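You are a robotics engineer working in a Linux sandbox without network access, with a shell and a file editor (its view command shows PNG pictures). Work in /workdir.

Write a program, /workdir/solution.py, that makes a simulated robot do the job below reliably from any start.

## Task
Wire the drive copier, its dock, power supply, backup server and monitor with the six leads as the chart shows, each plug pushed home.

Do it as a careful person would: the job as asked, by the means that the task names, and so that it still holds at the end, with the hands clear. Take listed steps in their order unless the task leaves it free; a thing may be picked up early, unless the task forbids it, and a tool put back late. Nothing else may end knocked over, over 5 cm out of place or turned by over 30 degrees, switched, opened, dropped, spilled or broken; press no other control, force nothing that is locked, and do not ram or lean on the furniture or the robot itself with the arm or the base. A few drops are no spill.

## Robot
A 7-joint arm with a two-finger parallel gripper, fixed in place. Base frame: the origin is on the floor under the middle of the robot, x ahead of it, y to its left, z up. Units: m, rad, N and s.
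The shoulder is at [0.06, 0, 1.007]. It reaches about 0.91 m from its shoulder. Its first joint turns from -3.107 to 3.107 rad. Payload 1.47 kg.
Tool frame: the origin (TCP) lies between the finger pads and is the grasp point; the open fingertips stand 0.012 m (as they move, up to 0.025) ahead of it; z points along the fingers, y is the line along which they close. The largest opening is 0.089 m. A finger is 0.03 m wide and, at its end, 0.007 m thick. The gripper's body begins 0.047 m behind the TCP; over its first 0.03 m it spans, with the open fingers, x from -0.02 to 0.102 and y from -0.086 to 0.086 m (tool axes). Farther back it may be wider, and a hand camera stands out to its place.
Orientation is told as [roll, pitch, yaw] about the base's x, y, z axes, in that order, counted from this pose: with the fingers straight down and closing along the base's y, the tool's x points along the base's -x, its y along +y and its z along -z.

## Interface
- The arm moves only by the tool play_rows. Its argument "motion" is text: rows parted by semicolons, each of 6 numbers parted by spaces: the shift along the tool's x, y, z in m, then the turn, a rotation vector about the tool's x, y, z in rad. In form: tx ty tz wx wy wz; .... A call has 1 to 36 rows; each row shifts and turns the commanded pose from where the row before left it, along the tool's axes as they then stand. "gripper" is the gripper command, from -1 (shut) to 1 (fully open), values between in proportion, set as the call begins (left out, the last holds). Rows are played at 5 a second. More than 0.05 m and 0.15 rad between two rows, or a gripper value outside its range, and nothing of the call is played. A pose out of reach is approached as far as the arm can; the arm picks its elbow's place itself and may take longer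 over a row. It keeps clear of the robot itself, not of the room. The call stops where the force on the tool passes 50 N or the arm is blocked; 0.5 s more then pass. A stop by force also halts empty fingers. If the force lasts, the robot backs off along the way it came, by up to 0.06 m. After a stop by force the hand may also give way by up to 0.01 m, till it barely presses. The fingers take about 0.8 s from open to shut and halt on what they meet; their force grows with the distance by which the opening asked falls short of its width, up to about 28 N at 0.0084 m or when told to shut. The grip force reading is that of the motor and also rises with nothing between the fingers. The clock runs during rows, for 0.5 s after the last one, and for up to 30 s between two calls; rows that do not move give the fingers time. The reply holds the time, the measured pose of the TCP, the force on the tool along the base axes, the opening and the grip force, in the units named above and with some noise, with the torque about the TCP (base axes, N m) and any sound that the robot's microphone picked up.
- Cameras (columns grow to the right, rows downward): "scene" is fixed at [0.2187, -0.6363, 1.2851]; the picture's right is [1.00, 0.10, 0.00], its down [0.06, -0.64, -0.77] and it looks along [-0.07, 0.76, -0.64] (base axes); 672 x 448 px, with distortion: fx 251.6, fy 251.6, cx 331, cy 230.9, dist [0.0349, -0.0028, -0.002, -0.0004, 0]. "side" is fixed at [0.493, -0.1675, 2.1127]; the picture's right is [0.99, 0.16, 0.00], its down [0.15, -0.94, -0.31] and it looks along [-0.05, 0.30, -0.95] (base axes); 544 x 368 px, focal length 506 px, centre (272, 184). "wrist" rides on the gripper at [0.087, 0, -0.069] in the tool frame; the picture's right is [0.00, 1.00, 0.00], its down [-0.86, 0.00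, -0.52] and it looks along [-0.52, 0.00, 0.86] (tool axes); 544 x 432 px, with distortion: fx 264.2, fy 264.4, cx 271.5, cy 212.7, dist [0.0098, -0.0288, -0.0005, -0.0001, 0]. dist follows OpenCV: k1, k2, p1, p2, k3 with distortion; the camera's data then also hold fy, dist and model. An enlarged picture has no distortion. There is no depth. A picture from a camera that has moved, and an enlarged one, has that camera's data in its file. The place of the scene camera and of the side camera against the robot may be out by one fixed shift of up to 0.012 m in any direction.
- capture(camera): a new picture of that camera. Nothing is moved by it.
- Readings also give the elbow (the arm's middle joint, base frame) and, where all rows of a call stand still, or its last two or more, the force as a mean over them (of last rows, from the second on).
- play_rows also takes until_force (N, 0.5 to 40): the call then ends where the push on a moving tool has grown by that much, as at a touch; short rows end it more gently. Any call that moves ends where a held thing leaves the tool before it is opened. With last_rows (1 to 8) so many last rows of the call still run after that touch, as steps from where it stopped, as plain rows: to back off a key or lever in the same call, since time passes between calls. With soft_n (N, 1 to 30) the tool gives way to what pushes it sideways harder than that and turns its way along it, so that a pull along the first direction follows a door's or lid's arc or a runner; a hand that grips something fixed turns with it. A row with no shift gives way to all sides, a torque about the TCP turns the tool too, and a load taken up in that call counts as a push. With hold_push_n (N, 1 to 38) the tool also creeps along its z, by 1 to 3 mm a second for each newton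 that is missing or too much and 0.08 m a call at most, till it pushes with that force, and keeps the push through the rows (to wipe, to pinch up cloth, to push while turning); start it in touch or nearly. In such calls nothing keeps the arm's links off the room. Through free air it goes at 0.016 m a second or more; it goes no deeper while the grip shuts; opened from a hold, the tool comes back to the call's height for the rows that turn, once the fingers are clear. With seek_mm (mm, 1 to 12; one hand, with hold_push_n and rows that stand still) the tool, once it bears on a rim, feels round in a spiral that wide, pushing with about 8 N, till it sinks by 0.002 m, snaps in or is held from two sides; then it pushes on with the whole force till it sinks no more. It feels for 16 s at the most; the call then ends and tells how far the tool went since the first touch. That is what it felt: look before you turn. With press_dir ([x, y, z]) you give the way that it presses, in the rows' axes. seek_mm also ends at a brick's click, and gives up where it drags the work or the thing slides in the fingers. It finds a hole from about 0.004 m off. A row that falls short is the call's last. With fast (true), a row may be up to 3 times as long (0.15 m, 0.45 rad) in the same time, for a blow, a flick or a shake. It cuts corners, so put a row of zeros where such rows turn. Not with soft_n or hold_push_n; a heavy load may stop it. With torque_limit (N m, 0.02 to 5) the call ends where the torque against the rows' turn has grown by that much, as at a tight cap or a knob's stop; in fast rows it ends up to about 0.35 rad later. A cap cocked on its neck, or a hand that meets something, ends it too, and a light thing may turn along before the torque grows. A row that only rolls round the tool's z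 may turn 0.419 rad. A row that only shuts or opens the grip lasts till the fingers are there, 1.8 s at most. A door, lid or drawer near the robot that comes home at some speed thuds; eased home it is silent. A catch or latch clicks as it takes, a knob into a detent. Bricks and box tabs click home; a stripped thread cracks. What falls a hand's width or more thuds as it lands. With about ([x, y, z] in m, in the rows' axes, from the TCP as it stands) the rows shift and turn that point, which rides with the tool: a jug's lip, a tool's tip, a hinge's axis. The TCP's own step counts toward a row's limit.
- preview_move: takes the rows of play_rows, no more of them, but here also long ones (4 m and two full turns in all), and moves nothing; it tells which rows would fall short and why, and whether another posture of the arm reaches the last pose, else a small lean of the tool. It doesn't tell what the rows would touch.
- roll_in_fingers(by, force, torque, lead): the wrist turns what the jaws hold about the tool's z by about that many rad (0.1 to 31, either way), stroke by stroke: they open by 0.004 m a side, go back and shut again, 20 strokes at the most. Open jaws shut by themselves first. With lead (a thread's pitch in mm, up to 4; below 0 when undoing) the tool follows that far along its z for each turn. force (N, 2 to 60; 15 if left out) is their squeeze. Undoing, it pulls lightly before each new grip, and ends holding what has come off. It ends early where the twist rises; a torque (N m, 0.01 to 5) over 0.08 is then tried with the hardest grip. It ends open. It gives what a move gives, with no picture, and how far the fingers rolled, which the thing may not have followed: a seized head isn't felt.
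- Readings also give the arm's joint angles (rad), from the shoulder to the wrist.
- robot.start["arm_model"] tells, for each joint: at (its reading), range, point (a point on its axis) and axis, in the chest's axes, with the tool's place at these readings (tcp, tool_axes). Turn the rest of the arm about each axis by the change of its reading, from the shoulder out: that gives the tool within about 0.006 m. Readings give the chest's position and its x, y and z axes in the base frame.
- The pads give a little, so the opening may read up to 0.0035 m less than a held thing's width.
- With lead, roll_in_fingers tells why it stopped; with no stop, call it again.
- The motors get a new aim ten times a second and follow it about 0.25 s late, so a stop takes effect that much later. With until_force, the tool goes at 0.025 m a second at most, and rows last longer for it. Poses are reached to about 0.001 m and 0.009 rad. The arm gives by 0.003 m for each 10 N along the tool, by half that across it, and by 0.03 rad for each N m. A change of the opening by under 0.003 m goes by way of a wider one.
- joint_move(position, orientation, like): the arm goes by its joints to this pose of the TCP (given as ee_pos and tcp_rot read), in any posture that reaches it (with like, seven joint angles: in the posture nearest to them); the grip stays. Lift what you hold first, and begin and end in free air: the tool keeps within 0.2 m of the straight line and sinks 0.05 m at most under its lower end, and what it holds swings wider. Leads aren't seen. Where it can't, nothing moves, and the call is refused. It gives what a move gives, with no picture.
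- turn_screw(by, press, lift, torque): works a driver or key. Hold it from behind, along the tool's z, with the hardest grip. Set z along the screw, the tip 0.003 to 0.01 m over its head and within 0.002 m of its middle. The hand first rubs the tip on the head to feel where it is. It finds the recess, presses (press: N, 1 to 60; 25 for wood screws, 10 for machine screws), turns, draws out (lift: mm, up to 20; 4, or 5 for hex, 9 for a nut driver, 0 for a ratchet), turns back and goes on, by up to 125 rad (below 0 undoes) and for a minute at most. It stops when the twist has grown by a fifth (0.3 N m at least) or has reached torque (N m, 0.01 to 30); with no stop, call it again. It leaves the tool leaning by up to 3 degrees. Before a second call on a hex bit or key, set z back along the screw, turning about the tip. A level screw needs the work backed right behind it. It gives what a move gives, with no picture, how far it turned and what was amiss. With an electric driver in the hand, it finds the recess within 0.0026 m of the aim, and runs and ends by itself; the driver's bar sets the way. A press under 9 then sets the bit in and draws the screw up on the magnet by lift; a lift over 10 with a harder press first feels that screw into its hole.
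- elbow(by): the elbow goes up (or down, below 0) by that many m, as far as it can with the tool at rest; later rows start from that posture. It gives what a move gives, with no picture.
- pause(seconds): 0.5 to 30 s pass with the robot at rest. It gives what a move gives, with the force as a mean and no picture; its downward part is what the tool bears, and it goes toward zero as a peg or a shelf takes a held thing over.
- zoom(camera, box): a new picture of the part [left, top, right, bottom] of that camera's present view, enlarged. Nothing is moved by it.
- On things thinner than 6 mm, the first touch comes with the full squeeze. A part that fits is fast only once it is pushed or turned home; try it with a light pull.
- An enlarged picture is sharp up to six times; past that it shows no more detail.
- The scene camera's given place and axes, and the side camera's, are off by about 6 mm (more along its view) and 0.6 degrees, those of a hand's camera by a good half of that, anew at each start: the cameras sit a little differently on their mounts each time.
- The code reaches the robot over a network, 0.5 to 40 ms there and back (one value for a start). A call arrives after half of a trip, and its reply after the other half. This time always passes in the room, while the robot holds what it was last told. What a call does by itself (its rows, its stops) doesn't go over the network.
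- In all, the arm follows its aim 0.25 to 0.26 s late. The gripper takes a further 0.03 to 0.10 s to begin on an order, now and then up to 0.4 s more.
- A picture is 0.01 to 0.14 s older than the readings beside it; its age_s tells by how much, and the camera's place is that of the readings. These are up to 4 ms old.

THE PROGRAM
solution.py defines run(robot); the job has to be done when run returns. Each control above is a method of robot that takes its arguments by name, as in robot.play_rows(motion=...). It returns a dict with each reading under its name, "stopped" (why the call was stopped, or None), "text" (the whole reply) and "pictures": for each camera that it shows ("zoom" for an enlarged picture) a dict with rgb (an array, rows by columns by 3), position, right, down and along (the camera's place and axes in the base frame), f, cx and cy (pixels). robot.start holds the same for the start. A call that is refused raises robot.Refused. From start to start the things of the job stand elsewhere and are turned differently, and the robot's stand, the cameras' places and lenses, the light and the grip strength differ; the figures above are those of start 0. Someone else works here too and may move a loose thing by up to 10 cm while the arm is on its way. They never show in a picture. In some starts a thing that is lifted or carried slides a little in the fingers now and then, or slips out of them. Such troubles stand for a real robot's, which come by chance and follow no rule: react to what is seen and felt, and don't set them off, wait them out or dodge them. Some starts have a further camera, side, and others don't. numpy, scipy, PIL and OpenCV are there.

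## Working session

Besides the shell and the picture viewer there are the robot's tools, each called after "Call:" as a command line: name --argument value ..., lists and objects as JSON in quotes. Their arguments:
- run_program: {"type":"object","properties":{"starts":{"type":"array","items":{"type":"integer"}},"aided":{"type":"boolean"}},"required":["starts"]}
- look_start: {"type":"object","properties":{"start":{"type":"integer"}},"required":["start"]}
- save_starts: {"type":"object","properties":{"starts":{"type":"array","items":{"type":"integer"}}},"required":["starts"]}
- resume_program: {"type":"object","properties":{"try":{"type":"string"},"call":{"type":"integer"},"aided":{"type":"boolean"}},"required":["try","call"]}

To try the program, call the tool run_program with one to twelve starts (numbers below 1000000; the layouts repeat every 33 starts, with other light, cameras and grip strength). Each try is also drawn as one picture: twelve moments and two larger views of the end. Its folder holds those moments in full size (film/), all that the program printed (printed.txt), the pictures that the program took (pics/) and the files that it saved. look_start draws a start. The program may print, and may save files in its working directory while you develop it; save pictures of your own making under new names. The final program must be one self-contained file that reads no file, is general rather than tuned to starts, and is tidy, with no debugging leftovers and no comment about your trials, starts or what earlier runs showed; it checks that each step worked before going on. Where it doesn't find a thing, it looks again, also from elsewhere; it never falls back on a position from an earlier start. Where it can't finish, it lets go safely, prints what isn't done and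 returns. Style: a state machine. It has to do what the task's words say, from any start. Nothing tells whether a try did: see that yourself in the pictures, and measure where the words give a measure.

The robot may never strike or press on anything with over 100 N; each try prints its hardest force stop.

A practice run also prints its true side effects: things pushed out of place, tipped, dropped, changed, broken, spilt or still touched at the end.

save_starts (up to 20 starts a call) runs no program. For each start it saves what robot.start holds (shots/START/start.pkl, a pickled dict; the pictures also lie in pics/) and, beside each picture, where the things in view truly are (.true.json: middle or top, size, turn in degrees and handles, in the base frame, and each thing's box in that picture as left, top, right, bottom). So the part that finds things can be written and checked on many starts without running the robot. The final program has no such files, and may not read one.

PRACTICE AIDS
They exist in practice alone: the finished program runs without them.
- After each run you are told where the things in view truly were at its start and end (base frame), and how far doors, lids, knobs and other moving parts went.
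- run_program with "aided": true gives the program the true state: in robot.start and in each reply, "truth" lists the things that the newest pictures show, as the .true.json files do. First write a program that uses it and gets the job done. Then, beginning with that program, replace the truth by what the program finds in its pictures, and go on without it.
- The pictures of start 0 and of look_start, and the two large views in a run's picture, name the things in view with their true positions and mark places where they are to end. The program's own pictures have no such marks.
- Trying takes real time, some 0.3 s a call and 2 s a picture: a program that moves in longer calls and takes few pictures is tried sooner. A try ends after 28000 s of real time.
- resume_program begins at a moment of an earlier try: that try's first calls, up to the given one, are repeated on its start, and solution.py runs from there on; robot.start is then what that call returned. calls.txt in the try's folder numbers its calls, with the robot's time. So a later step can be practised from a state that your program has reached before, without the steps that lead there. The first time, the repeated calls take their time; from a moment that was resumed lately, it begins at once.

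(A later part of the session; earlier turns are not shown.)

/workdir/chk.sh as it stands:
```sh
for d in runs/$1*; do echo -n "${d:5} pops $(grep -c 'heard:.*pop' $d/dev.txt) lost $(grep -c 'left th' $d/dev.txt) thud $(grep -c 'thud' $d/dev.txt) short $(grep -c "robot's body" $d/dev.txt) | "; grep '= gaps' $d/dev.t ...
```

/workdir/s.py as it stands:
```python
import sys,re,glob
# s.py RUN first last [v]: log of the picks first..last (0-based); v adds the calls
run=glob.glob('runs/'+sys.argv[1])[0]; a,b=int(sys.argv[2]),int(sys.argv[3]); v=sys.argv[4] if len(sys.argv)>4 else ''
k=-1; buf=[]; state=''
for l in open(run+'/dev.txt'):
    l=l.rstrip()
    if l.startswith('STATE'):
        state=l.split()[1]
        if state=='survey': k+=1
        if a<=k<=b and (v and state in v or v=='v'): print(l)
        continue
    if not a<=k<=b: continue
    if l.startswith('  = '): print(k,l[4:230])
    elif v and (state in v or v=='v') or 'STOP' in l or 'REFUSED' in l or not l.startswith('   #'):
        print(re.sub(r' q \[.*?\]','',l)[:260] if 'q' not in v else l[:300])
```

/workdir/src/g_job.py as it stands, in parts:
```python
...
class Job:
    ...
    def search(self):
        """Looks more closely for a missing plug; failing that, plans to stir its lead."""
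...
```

Call:
run_program --starts '[168,175,167,177,171,176,163,156]'

```text
start 168: the program ran to its end; ended at 1287 s after 796 calls; force stops 0; side effects: none; picture: runs/030_start168/film.png
truly, at the start (base frame, m): red lead middle [0.409, 0.285, 0.742]; red plug middle [0.325, 0.419, 0.745], turned 29.0 degrees; red plug middle [0.369, 0.444, 0.745], turned 22.0 degrees; green lead middle [0.436, 0.206, 0.745]; green plug middle [0.289, 0.284, 0.745], turned 56.0 degrees; green plug middle [0.315, 0.299, 0.745], turned 48.0 degrees; white lead middle [0.679, 0.092, 0.743]; white plug middle [0.577, 0.103, 0.746], turned 69.0 degrees; white plug middle [0.596, 0.152, 0.746], turned 69.0 degrees; black lead middle [0.564, 0.222, 0.743]; black plug middle [0.469, 0.26, 0.746], turned 53.0 degrees; black plug middle [0.498, 0.301, 0.746], turned 55.0 degrees; yellow lead middle [0.803, -0.073, 0.743]; yellow plug middle [0.734, 0.025, 0.746], turned 22.0 degrees; yellow plug middle [0.783, 0.044, 0.746], turned 22.0 degrees; purple lead middle [0.738, -0.108, 0.743]
truly, at the end (base frame, m): red lead middle [0.439, 0.277, 0.751]; red plug middle [0.359, 0.508, 0.774], turned -45.0 degrees; red plug middle [0.628, 0.239, 0.774], turned -47.0 degrees; green lead middle [0.445, 0.246, 0.752]; green plug middle [0.395, 0.473, 0.773], turned -45.0 degrees; green plug middle [0.664, 0.204, 0.774], turned -45.0 degrees; white lead middle [0.46, 0.379, 0.76]; white plug middle [0.493, 0.375, 0.774], turned -45.0 degrees; white plug middle [0.43, 0.438, 0.774], turned -46.0 degrees; black lead middle [0.519, 0.223, 0.762]; black plug middle [0.53, 0.336, 0.774], turned -44.0 degrees; black plug middle [0.593, 0.275, 0.774], turned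 -45.0 degrees; yellow lead middle [0.682, 0.034, 0.758]; yellow plug middle [0.7, 0.17, 0.774], turned -45.0 degrees; yellow plug middle [0.814, 0.057, 0.774], turned -44.0 degrees; purple lead middle [0.739, -0.034, 0.756]
12 F...... 6wBx 7yC 8yC.. 11wL. 13wL 14wC. 16gC.. VRRRR V

start 175: the program ran to its end; ended at 1124 s after 689 calls; force stops 0; side effects: none; picture: runs/030_start175/film.png
truly, at the start (base frame, m): red lead middle [0.441, -0.051, 0.742]; red plug middle [0.415, 0.092, 0.745], turned 24.0 degrees; red plug middle [0.463, 0.113, 0.745], turned 24.0 degrees; green lead middle [0.266, -0.1, 0.742]; green plug middle [0.291, 0.06, 0.745], turned -18.0 degrees; green plug middle [0.34, 0.044, 0.745], turned -18.0 degrees; white lead middle [0.39, -0.428, 0.743]; white plug middle [0.424, -0.332, 0.746], turned -34.0 degrees; white plug middle [0.467, -0.361, 0.746], turned -34.0 degrees; black lead middle [0.281, -0.435, 0.743]; black plug middle [0.288, -0.333, 0.746], turned -18.0 degrees; black plug middle [0.337, -0.349, 0.746], turned -18.0 degrees; yellow lead middle [0.479, -0.582, 0.743]; yellow plug middle [0.41, -0.489, 0.747], turned 29.0 degrees; yellow plug middle [0.455, -0.464, 0.746], turned 29.0 degrees; purple lead middle [0.348, -0.637, 0.743]
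truly, at the end (base frame, m): red lead middle [0.406, -0.08, 0.753]; red plug middle [0.513, 0.105, 0.773], turned -90.0 degrees; red plug middle [0.513, -0.275, 0.774], turned -90.0 degrees; green lead middle [0.39, -0.133, 0.751]; green plug middle [0.513, 0.055, 0.774], turned -90.0 degrees; green plug middle [0.513, -0.325, 0.773], turned -91.0 degrees; white lead middle [0.445, -0.013, 0.766]; white plug middle [0.514, 0.005, 0.774], turned -136.0 degrees; white plug middle [0.514, -0.083, 0.774], turned -90.0 degrees; black lead middle [0.417, -0.184, 0.758]; black plug middle [0.514, -0.137, 0.774], turned -89.0 degrees; black plug middle [0.514, -0.225, 0.774], turned -90.0 degrees; yellow lead middle [0.406, -0.457, 0.756]; yellow plug middle [0.515, -0.375, 0.774], turned -91.0 degrees; yellow plug middle [0.515, -0.535, 0.774], turned -90.0 degrees; purple lead middle [0.445, -0.503, 0.764]
12 F 0rL...... 7pL.. 10yL... 14gppp+ VRRRR V

start 167: the program ran to its end; ended at 1208 s after 762 calls; force stops 0; side effects: none; picture: runs/030_start167/film.png
truly, at the start (base frame, m): red lead middle [0.413, 0.266, 0.742]; red plug middle [0.278, 0.321, 0.745], turned 81.0 degrees; red plug middle [0.286, 0.373, 0.745], turned 81.0 degrees; green lead middle [0.243, 0.212, 0.742]; green plug middle [0.14, 0.337, 0.745], turned 30.0 degrees; green plug middle [0.185, 0.363, 0.745], turned 30.0 degrees; white lead middle [0.691, 0.067, 0.763]; white plug middle [0.623, 0.055, 0.746], turned 80.0 degrees; white plug middle [0.633, 0.106, 0.746], turned 80.0 degrees; black lead middle [0.488, 0.027, 0.743]; black plug middle [0.407, 0.09, 0.746], turned 38.0 degrees; black plug middle [0.448, 0.122, 0.746], turned 38.0 degrees; yellow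 lead middle [0.788, -0.097, 0.743]; yellow plug middle [0.686, -0.035, 0.746], turned 46.0 degrees; yellow plug middle [0.722, 0.002, 0.746], turned 46.0 degrees; purple lead middle [0.727, -0.234, 0.743]
truly, at the end (base frame, m): red lead middle [0.444, 0.278, 0.754]; red plug middle [0.324, 0.473, 0.774], turned -45.0 degrees; red plug middle [0.593, 0.204, 0.774], turned -45.0 degrees; green lead middle [0.407, 0.214, 0.753]; green plug middle [0.36, 0.437, 0.775], turned -44.0 degrees; green plug middle [0.628, 0.169, 0.773], turned -46.0 degrees; white lead middle [0.402, 0.369, 0.772]; white plug middle [0.395, 0.402, 0.774], turned -103.0 degrees; white plug middle [0.457, 0.34, 0.774], turned -46.0 degrees; black lead middle [0.46, 0.2, 0.757]; black plug middle [0.495, 0.302, 0.774], turned -45.0 degrees; black plug middle [0.558, 0.239, 0.774], turned -44.0 degrees; yellow lead middle [0.649, -0.004, 0.756]; yellow plug middle [0.665, 0.134, 0.774], turned -44.0 degrees; yellow plug middle [0.778, 0.021, 0.774], turned -45.0 degrees; purple lead middle [0.705, -0.069, 0.756]
12 F.. 2wL. 4wL 5wkp+ 6p~L.... 11yL. 13yC 14yL... VRRRR V

start 177: the program ran to its end; ended at 1312 s after 839 calls; force stops 0; side effects: none; picture: runs/030_start177/film.png
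truly, at the start (base frame, m): red lead middle [0.434, 0.36, 0.742]; red plug middle [0.303, 0.456, 0.745], turned 45.0 degrees; red plug middle [0.34, 0.492, 0.745], turned 45.0 degrees; green lead middle [0.343, 0.26, 0.742]; green plug middle [0.215, 0.329, 0.745], turned 75.0 degrees; green plug middle [0.228, 0.379, 0.745], turned 75.0 degrees; white lead middle [0.566, 0.222, 0.743]; white plug middle [0.472, 0.264, 0.746], turned 52.0 degrees; white plug middle [0.504, 0.305, 0.746], turned 52.0 degrees; black lead middle [0.599, -0.04, 0.743]; black plug middle [0.525, 0.01, 0.746], turned 17.0 degrees; black plug middle [0.575, 0.025, 0.746], turned 17.0 degrees; yellow lead middle [0.775, -0.059, 0.743]; yellow plug middle [0.693, 0.027, 0.746], turned 34.0 degrees; yellow plug middle [0.737, 0.055, 0.746], turned 30.0 degrees; purple lead middle [0.745, -0.173, 0.743]
truly, at the end (base frame, m): red lead middle [0.418, 0.313, 0.76]; red plug middle [0.359, 0.508, 0.774], turned -45.0 degrees; red plug middle [0.627, 0.24, 0.774], turned -48.0 degrees; green lead middle [0.436, 0.256, 0.752]; green plug middle [0.395, 0.472, 0.772], turned -43.0 degrees; green plug middle [0.664, 0.204, 0.774], turned -45.0 degrees; white lead middle [0.428, 0.342, 0.756]; white plug middle [0.492, 0.375, 0.773], turned -45.0 degrees; white plug middle [0.43, 0.437, 0.773], turned -45.0 degrees; black lead middle [0.528, 0.233, 0.765]; black plug middle [0.531, 0.337, 0.775], turned -44.0 degrees; black plug middle [0.593, 0.275, 0.774], turned -45.0 degrees; yellow lead middle [0.681, 0.034, 0.757]; yellow plug middle [0.7, 0.17, 0.774], turned -45.0 degrees; yellow plug middle [0.814, 0.057, 0.774], turned -45.0 degrees; purple lead middle [0.736, -0.03, 0.757]
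12 F 0rL.. 3pL.. 6wC..... 12yC. VRRRR V 15pC... V

start 171: the program ran to its end; ended at 1240 s after 769 calls; force stops 0; side effects: none; picture: runs/030_start171/film.png
truly, at the start (base frame, m): red lead middle [0.301, 0.358, 0.742]; red plug middle [0.226, 0.471, 0.745], turned 40.0 degrees; red plug middle [0.266, 0.504, 0.745], turned 40.0 degrees; green lead middle [0.226, 0.294, 0.742]; green plug middle [0.109, 0.398, 0.745], turned 48.0 degrees; green plug middle [0.143, 0.437, 0.745], turned 48.0 degrees; white lead middle [0.45, 0.173, 0.743]; white plug middle [0.383, 0.251, 0.746], turned 26.0 degrees; white plug middle [0.43, 0.274, 0.746], turned 26.0 degrees; black lead middle [0.342, 0.272, 0.744]; black plug middle [0.269, 0.32, 0.746], turned 63.0 degrees; black plug middle [0.293, 0.366, 0.746], turned 63.0 degrees; yellow lead middle [0.675, 0.004, 0.743]; yellow plug middle [0.581, 0.077, 0.746], turned 39.0 degrees; yellow plug middle [0.622, 0.11, 0.746], turned 39.0 degrees; purple lead middle [0.528, -0.029, 0.743]
truly, at the end (base frame, m): red lead middle [0.257, 0.417, 0.756]; red plug middle [0.451, 0.345, 0.774], turned -45.0 degrees; red plug middle [0.183, 0.614, 0.774], turned -45.0 degrees; green lead middle [0.263, 0.36, 0.751]; green plug middle [0.218, 0.579, 0.773], turned -45.0 degrees; green plug middle [0.487, 0.31, 0.773], turned -45.0 degrees; white lead middle [0.224, 0.449, 0.762]; white plug middle [0.316, 0.481, 0.774], turned -45.0 degrees; white plug middle [0.254, 0.544, 0.774], turned -45.0 degrees; black lead middle [0.303, 0.385, 0.761]; black plug middle [0.416, 0.381, 0.774], turned 134.0 degrees; black plug middle [0.354, 0.443, 0.774], turned 135.0 degrees; yellow lead middle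 [0.506, 0.139, 0.757]; yellow plug middle [0.524, 0.276, 0.773], turned -45.0 degrees; yellow plug middle [0.637, 0.163, 0.774], turned -45.0 degrees; purple lead middle [0.562, 0.074, 0.755]
12 F.. 2bC 3bL 4bC.. 7rC. 9rBx. 11wC...... VRRRRR V

start 176: the program ran to its end; ended at 1057 s after 664 calls; force stops 0; side effects: none; picture: runs/030_start176/film.png
truly, at the start (base frame, m): red lead middle [0.268, 0.361, 0.743]; red plug middle [0.149, 0.47, 0.745], turned 39.0 degrees; red plug middle [0.19, 0.503, 0.745], turned 38.0 degrees; green lead middle [0.175, 0.456, 0.742]; green plug middle [0.065, 0.574, 0.745], turned 34.0 degrees; green plug middle [0.108, 0.603, 0.745], turned 33.0 degrees; white lead middle [0.417, 0.195, 0.743]; white plug middle [0.373, 0.288, 0.746], turned 11.0 degrees; white plug middle [0.424, 0.298, 0.746], turned 11.0 degrees; black lead middle [0.429, 0.11, 0.748]; black plug middle [0.329, 0.13, 0.746], turned 65.0 degrees; black plug middle [0.351, 0.177, 0.746], turned 65.0 degrees; yellow lead middle [0.683, 0.034, 0.743]; yellow plug middle [0.578, 0.09, 0.746], turned 49.0 degrees; yellow plug middle [0.612, 0.13, 0.746], turned 49.0 degrees; purple lead middle [0.57, -0.02, 0.743]
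truly, at the end (base frame, m): red lead middle [0.241, 0.392, 0.751]; red plug middle [0.183, 0.614, 0.773], turned -45.0 degrees; red plug middle [0.451, 0.345, 0.773], turned -46.0 degrees; green lead middle [0.272, 0.405, 0.765]; green plug middle [0.218, 0.579, 0.774], turned 135.0 degrees; green plug middle [0.487, 0.31, 0.774], turned -45.0 degrees; white lead middle [0.225, 0.466, 0.773]; white plug middle [0.254, 0.543, 0.773], turned -132.0 degrees; white plug middle [0.316, 0.481, 0.774], turned -45.0 degrees; black lead middle [0.319, 0.342, 0.757]; black plug middle [0.354, 0.443, 0.773], turned -45.0 degrees; black plug middle [0.416, 0.381, 0.774], turned -45.0 degrees; yellow lead middle [0.506, 0.139, 0.757]; yellow plug middle [0.524, 0.276, 0.773], turned -45.0 degrees; yellow plug middle [0.637, 0.163, 0.774], turned -45.0 degrees; purple lead middle [0.562, 0.074, 0.755]
12 F 0pC.. 3rC... 7rC....... VRRRR V

start 163: the program ran to its end; ended at 1232 s after 774 calls; force stops 0; side effects: none; picture: runs/030_start163/film.png
truly, at the start (base frame, m): red lead middle [0.314, 0.412, 0.742]; red plug middle [0.198, 0.486, 0.745], turned 79.0 degrees; red plug middle [0.208, 0.537, 0.745], turned 79.0 degrees; green lead middle [0.263, 0.259, 0.742]; green plug middle [0.146, 0.371, 0.745], turned 37.0 degrees; green plug middle [0.187, 0.402, 0.745], turned 37.0 degrees; white lead middle [0.549, 0.186, 0.743]; white plug middle [0.451, 0.216, 0.746], turned 58.0 degrees; white plug middle [0.479, 0.261, 0.746], turned 58.0 degrees; black lead middle [0.427, 0.013, 0.743]; black plug middle [0.362, 0.091, 0.746], turned 25.0 degrees; black plug middle [0.409, 0.113, 0.746], turned 25.0 degrees; yellow lead middle [0.74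, -0.046, 0.743]; yellow plug middle [0.635, 0.011, 0.746], turned 49.0 degrees; yellow plug middle [0.669, 0.05, 0.746], turned 49.0 degrees; purple lead middle [0.56, -0.148, 0.741]
truly, at the end (base frame, m): red lead middle [0.342, 0.409, 0.761]; red plug middle [0.253, 0.544, 0.774], turned -45.0 degrees; red plug middle [0.522, 0.275, 0.774], turned -45.0 degrees; green lead middle [0.337, 0.285, 0.753]; green plug middle [0.289, 0.508, 0.775], turned -45.0 degrees; green plug middle [0.558, 0.239, 0.774], turned -45.0 degrees; white lead middle [0.296, 0.444, 0.756]; white plug middle [0.324, 0.473, 0.774], turned -45.0 degrees; white plug middle [0.386, 0.411, 0.774], turned -48.0 degrees; black lead middle [0.389, 0.271, 0.757]; black plug middle [0.425, 0.372, 0.774], turned -45.0 degrees; black plug middle [0.487, 0.31, 0.774], turned -45.0 degrees; yellow lead middle [0.577, 0.068, 0.757]; yellow plug middle [0.594, 0.205, 0.774], turned -45.0 degrees; yellow plug middle [0.708, 0.092, 0.774], turned -45.0 degrees; purple lead middle [0.633, 0.003, 0.755]
12 F 0wL. 2wC. 4rL. 6rL 7r~L........ 16gBx. VRRRR V

start 156: the program ran to its end; ended at 1101 s after 686 calls; force stops 0; side effects: none; picture: runs/030_start156/film.png
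truly, at the start (base frame, m): red lead middle [0.304, 0.439, 0.743]; red plug middle [0.17, 0.526, 0.745], turned 50.0 degrees; red plug middle [0.204, 0.566, 0.745], turned 50.0 degrees; green lead middle [0.216, 0.366, 0.742]; green plug middle [0.058, 0.403, 0.745], turned 68.0 degrees; green plug middle [0.078, 0.451, 0.745], turned 68.0 degrees; white lead middle [0.518, 0.095, 0.743]; white plug middle [0.442, 0.163, 0.746], turned 33.0 degrees; white plug middle [0.485, 0.192, 0.746], turned 33.0 degrees; black lead middle [0.478, 0.0, 0.743]; black plug middle [0.389, 0.051, 0.746], turned 46.0 degrees; black plug middle [0.426, 0.088, 0.746], turned 46.0 degrees; yellow lead middle [0.691, -0.05, 0.743]; yellow plug middle [0.609, 0.036, 0.746], turned 31.0 degrees; yellow plug middle [0.653, 0.063, 0.746], turned 31.0 degrees; purple lead middle [0.665, -0.129, 0.743]
truly, at the end (base frame, m): red lead middle [0.286, 0.377, 0.762]; red plug middle [0.218, 0.579, 0.773], turned -45.0 degrees; red plug middle [0.486, 0.31, 0.774], turned -47.0 degrees; green lead middle [0.342, 0.35, 0.76]; green plug middle [0.253, 0.543, 0.773], turned -45.0 degrees; green plug middle [0.522, 0.275, 0.773], turned -46.0 degrees; white lead middle [0.301, 0.393, 0.764]; white plug middle [0.289, 0.508, 0.773], turned -45.0 degrees; white plug middle [0.351, 0.446, 0.774], turned -44.0 degrees; black lead middle [0.377, 0.317, 0.76]; black plug middle [0.389, 0.408, 0.774], turned -45.0 degrees; black plug middle [0.452, 0.346, 0.774], turned -45.0 degrees; yellow lead middle [0.539, 0.106, 0.757]; yellow plug middle [0.559, 0.241, 0.774], turned -45.0 degrees; yellow plug middle [0.672, 0.128, 0.774], turned -45.0 degrees; purple lead middle [0.599, 0.037, 0.754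]
12 F 0rx.. 3rC 4rC... 8bC....... VRkRRRR V
```

```bash
cd /workdir; bash chk.sh 030; for d in runs/030_*; do echo "== ${d:5} before: $(grep '= gaps monitor' $d/dev.txt | head -1 | cut -c18-) after: $(grep '= gaps monitor' $d/dev.txt | sed -n 2p | cut -c18-)  forces: $(grep 'press<reseat' $d/dev.txt | python3 -c "
import sys,re,numpy as np
print(' '.join('%.0f%s'%(np.linalg.norm(eval(re.search(r' F (\[.*?\])',l)[1])),'!'*('reach' in l)+'s'*('snap' in l)) for l in sys.stdin))")"; done; grep "heard:.*pop" runs/030_*/dev.txt | cut -c1-180; python3 s.py 030_start177 12 14 | grep -v "loose\|chose" | cut -c1-200
```

```text
030_start156 pops 0 lost 0 thud 0 short 0 | 0.0 0.1 -0.1 -0.1 0.0 0.0 0.4 0.6 -0.0 0.2 -0.0 -0.3 
030_start163 pops 0 lost 0 thud 0 short 2 | -0.1 -0.4 -0.5 -0.1 -0.1 -0.3 -0.4 -0.3 -0.3 0.5 -0.3 -0.2 
030_start167 pops 0 lost 0 thud 0 short 0 | -0.8 0.2 -0.4 -0.3 0.0 -0.1 0.0 0.3 -0.1 -0.1 -0.3 -0.7 
030_start168 pops 0 lost 0 thud 0 short 0 | -0.8 -0.0 -0.5 -0.3 1.1 -0.4 -0.0 -0.2 -0.1 -0.3 0.4 0.1 
030_start171 pops 0 lost 0 thud 0 short 0 | -0.7 0.1 -0.3 -0.1 0.2 -0.1 -0.1 0.3 0.3 0.0 0.1 0.3 
030_start175 pops 0 lost 0 thud 0 short 0 | 0.0 -0.7 -0.3 -0.1 0.3 -0.3 -0.2 0.2 0.0 0.3 0.0 -0.5 
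030_start176 pops 0 lost 0 thud 0 short 0 | 0.2 -0.2 -0.1 0.0 0.6 -0.0 0.5 0.2 0.3 0.1 -0.1 -0.1 
030_start177 pops 1 lost 0 thud 0 short 0 | -0.5 0.8 0.3 -0.0 0.5 -0.4 0.0 -0.2 -0.3 -0.4 0.3 0.1 
== 030_start156 before: SCREEN 0.1 y-0 f0.75 after: SCREEN -0.3 y-0 f0.74  forces: 21 22 22 24 22
== 030_start163 before: SCREEN -0.4 y-0 f0.78 after: SCREEN -0.2 y0 f0.80  forces: 21 20 21 22
== 030_start167 before: SCREEN 0.5 y-5 f0.94 after: SCREEN -0.7 y-0 f0.90  forces: 23 21 21 22
== 030_start168 before: SCREEN 0.5 y-3 f0.94 after: SCREEN 0.1 y-2 f0.94  forces: 24 21 22
== 030_start171 before: SCREEN 0.4 y-1 f0.86 after: SCREEN 0.3 y1 f0.90  forces: 21 22 22 22 22
== 030_start175 before: SCREEN 0.7 y-6 f0.94 after: SCREEN -0.5 y-0 f0.89  forces: 25 23 22 21
== 030_start176 before: SCREEN 0.2 y-2 f0.90 after: SCREEN -0.1 y0 f0.76  forces: 23 20 21 20
== 030_start177 before: SCREEN 1.6 y-8 f0.95 after: SCREEN 0.1 y-1 f0.94  forces: 25 22 23 22
runs/030_start177/dev.txt:   #535 play_rows move<rise<swing_to<swing t 863.8 p [0.6483, -0.0284, 0.9829] F [-0.7, 0.0, 0.2] w 0.0151 q [ 0.2  0.3 -0.2  1.6 -0.2  1.1  1.2]  ['heard
12 by_body limit 4.3 tangle 1.00 False 0s
12 plug yellow (146.6 -119.5 7.1) yaw 75 pitch 1 roll -3 fit 0.80
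12 plan tilt 15 skew 0 roll 0 flip 1 along 0 open 15 cost 0.0 pull at (183 -130) by (-31 -74)
   #528 play_rows move<grasp t 850.4 p [0.7096, -0.0038, 0.7683] F [0.3, -0.1, 0.8] w 0.0147 STOP
   #531 play_rows move<pull_cable t 857.7 p [0.6469, -0.0276, 0.7853] F [1.5, 2.0, -0.4] w 0.0029 STOP
13 plug yellow (118.8 -178.7 7.5) yaw 75 pitch 1 roll -0 fit 0.94
13 plan tilt 45 skew 0 roll 0 flip 0 along -10 open 25 cost 5.0 direct
   #558 play_rows move<grasp t 894.2 p [0.6419, -0.0098, 0.7709] F [0.4, 0.8, 0.0] w 0.0247 STOP
13 inhand vs held: d (1.9 0.0 -1.6) pitch 1.3 fit 0.94 w 15.1
   #568 play_rows press<push t 914.8 p [0.6891, 0.1563, 0.799] F [-0.6, -0.4, -0.9] w 0.0151 STOP ['the tool went since the first touch: [0.0072, 0.0071, 0.0014]', 'heard: snap', 'stopped in row 3: it
13 nose (-0.1 0.6 -0.4) -> release
14 gaps dock OLD 0.2 y0 f0.94 | POWER 0.9 y-1 f0.86
14 gaps supply DOCK 0.1 y0 f0.97 | COPIER 0.6 y1 f0.94
14 gaps copier POWER -0.2 y-1 f0.91 | SOURCE 0.1 y-3 f0.93 | NETWORK -0.0 y2 f0.99
14 gaps server NETWORK -0.0 y0 f0.96
14 gaps monitor SCREEN 1.6 y-8 f0.95
14 reseat ('monitor', 'SCREEN') purple (342.3 -15.1 34.0) yaw -8 pitch -0 roll 0 fit 0.95
14 reseat ('copier', 'NETWORK') yellow (50.3 -14.0 34.0) yaw 2 pitch 0 roll 0 fit 0.99
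14 reseat ('dock', 'POWER') white (-330.3 -14.5 33.9) yaw -1 pitch -1 roll 0 fit 0.86
14 reseat ('dock', 'OLD') red (-430.2 -13.8 33.9) yaw 0 pitch 1 roll -0 fit 0.94
14 gaps dock OLD -0.3 y1 f0.88 | POWER 0.4 y-1 f0.84
14 gaps supply DOCK 0.0 y0 f0.99 | COPIER 0.4 y1 f0.94
14 gaps copier POWER -0.4 y-1 f0.93 | SOURCE -0.0 y-3 f0.94 | NETWORK -0.4 y1 f0.95
14 gaps server NETWORK -0.2 y0 f0.95
14 gaps monitor SCREEN 0.1 y-1 f0.94
```

```bash
cd /workdir && cp -r src src_v7 && ls src && cat mk.sh && grep -n reseat runs/030_start168/dev.txt | cut -c1-220 | head -20 && wc -l src/*.py
```

```text
a_core.py
b_bench.py
c_plugs.py
d_hand.py
e_survey.py
f_plan.py
g_job.py
x_arm.py
x_dev.py
x_e1.py
x_e2.py
x_e3.py
x_e4.py
x_e5.py
x_force.py
x_job.py
x_s2.py
x_survey.py
#!/bin/bash
cd /workdir
cat src/a_core.py src/b_bench.py src/c_plugs.py src/d_hand.py src/e_survey.py src/f_plan.py src/g_job.py > final.py
if [ "$1" = final ]; then cp final.py solution.py; else cat final.py src/x_dev.py src/x_job.py > solution.py; fi
python3 -c "import solution" && wc -l solution.py
872:STATE reseat #731 pic 154 real 1525
873:   #732 play_rows open<reseat t 1193.0 p [0.8255, -0.0982, 0.9515] F [-0.2, 0.5, 0.2] w 0.0326 q [-0.2  0.9  0.1  0.9  0.2  1.  -0.7]  
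874:   #733 joint_move joint_move<swing_to<swing<reseat t 1194.7 p [0.8758, -0.0632, 0.9206] F [-0.7, 0.5, 0.7] w 0.0326 q [-0.5  1.   0.6  1.1  0.7  0.5 -1.5]  
875:   #734 play_rows move<swing_to<swing<reseat t 1195.8 p [0.8754, -0.0658, 0.8497] F [-1.1, -0.9, -0.3] w 0.0326 q [-0.5  1.2  0.6  1.1  0.7  0.4 -1.6]  
876:   #735 play_rows move<reseat t 1200.5 p [0.8917, -0.0523, 0.7901] F [0.2, -0.3, 0.2] w 0.0326 q [-0.4  1.4  0.6  0.9  0.6  0.5 -1.6]  
877:   #736 play_rows reseat t 1202.5 p [0.8914, -0.0507, 0.79] F [-2.1, 3.0, 2.4] w 0.0219 q [-0.4  1.4  0.6  0.8  0.6  0.5 -1.6]  
878:   #737 play_rows move<reseat t 1203.4 p [0.8923, -0.0515, 0.7908] F [1.0, 2.2, 2.3] w 0.0215 q [-0.4  1.4  0.6  0.8  0.6  0.6 -1.6]  
879:   #738 play_rows press<reseat t 1205.5 p [0.8938, -0.0515, 0.7906] F [-23.2, -2.8, 6.4] w 0.0215 q [-0.4  1.4  0.6  0.7  0.6  0.6 -1.5]  
880:   #739 play_rows open<withdraw<reseat t 1207.5 p [0.8934, -0.0515, 0.7904] F [-0.4, 0.2, -0.7] w 0.0292 q [-0.4  1.4  0.6  0.7  0.6  0.6 -1.5]  
881:   #740 play_rows move<withdraw<reseat t 1209.8 p [0.8331, -0.0983, 0.8424] F [0.5, -1.1, 0.0] w 0.0292 q [-0.7  1.1  0.7  1.3  0.7  0.5 -1.7]  
882:   #741 play_rows move<withdraw<reseat t 1210.7 p [0.8279, -0.1069, 0.8426] F [-0.1, 0.2, 0.6] w 0.0292 q [-0.7  1.1  0.7  1.2  0.7  0.5 -1.7]  
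883:  = reseat ('monitor', 'SCREEN') purple (344.0 -14.4 34.0) yaw -3 pitch 1 roll 0 fit 0.94
884:STATE reseat #741 pic 154 real 1543
885:   #742 play_rows open<reseat t 1212.2 p [0.8278, -0.1071, 0.8424] F [0.0, 0.2, 0.7] w 0.0273 q [-0.7  1.1  0.7  1.2  0.7  0.5 -1.7]  
887:   #744 joint_move joint_move<swing_to<swing<reseat t 1215.0 p [0.6709, 0.1418, 0.9198] F [-0.1, 0.7, -0.8] w 0.0273 q [-0.8  0.5  1.1  2.1  0.4  0.1 -1.1]  
888:   #745 play_rows move<swing_to<swing<reseat t 1216.0 p [0.672, 0.1421, 0.8522] F [0.1, -0.6, -1.0] w 0.0273 q [-0.7  0.7  1.   2.1  0.3 -0.  -1.1]  
889:   #746 play_rows move<reseat t 1219.9 p [0.6855, 0.155, 0.7919] F [0.2, -0.7, -0.5] w 0.0273 q [-0.6  0.9  0.8  2.   0.3 -0.1 -1.2]  
890:   #747 play_rows reseat t 1221.8 p [0.6856, 0.155, 0.7919] F [0.2, 0.4, -0.2] w 0.0149 q [-0.6  0.9  0.8  2.   0.3 -0.1 -1.2]  
891:   #748 play_rows move<reseat t 1222.8 p [0.685, 0.1545, 0.7904] F [-0.6, -2.9, 1.3] w 0.0149 q [-0.6  0.9  0.9  2.   0.2 -0.2 -1.2]  
892:   #749 play_rows press<reseat t 1224.9 p [0.6853, 0.1546, 0.7906] F [-16.8, -12.3, 4.9] w 0.0149 q [-0.6  0.9  0.9  2.   0.2 -0.1 -1.2]  
   198 src/a_core.py
   207 src/b_bench.py
   322 src/c_plugs.py
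   115 src/d_hand.py
    54 src/e_survey.py
   342 src/f_plan.py
   460 src/g_job.py
    46 src/x_arm.py
    32 src/x_dev.py
    32 src/x_e1.py
    16 src/x_e2.py
    20 src/x_e3.py
    11 src/x_e4.py
    16 src/x_e5.py
     5 src/x_force.py
    77 src/x_job.py
    19 src/x_s2.py
    87 src/x_survey.py
  2059 total
```

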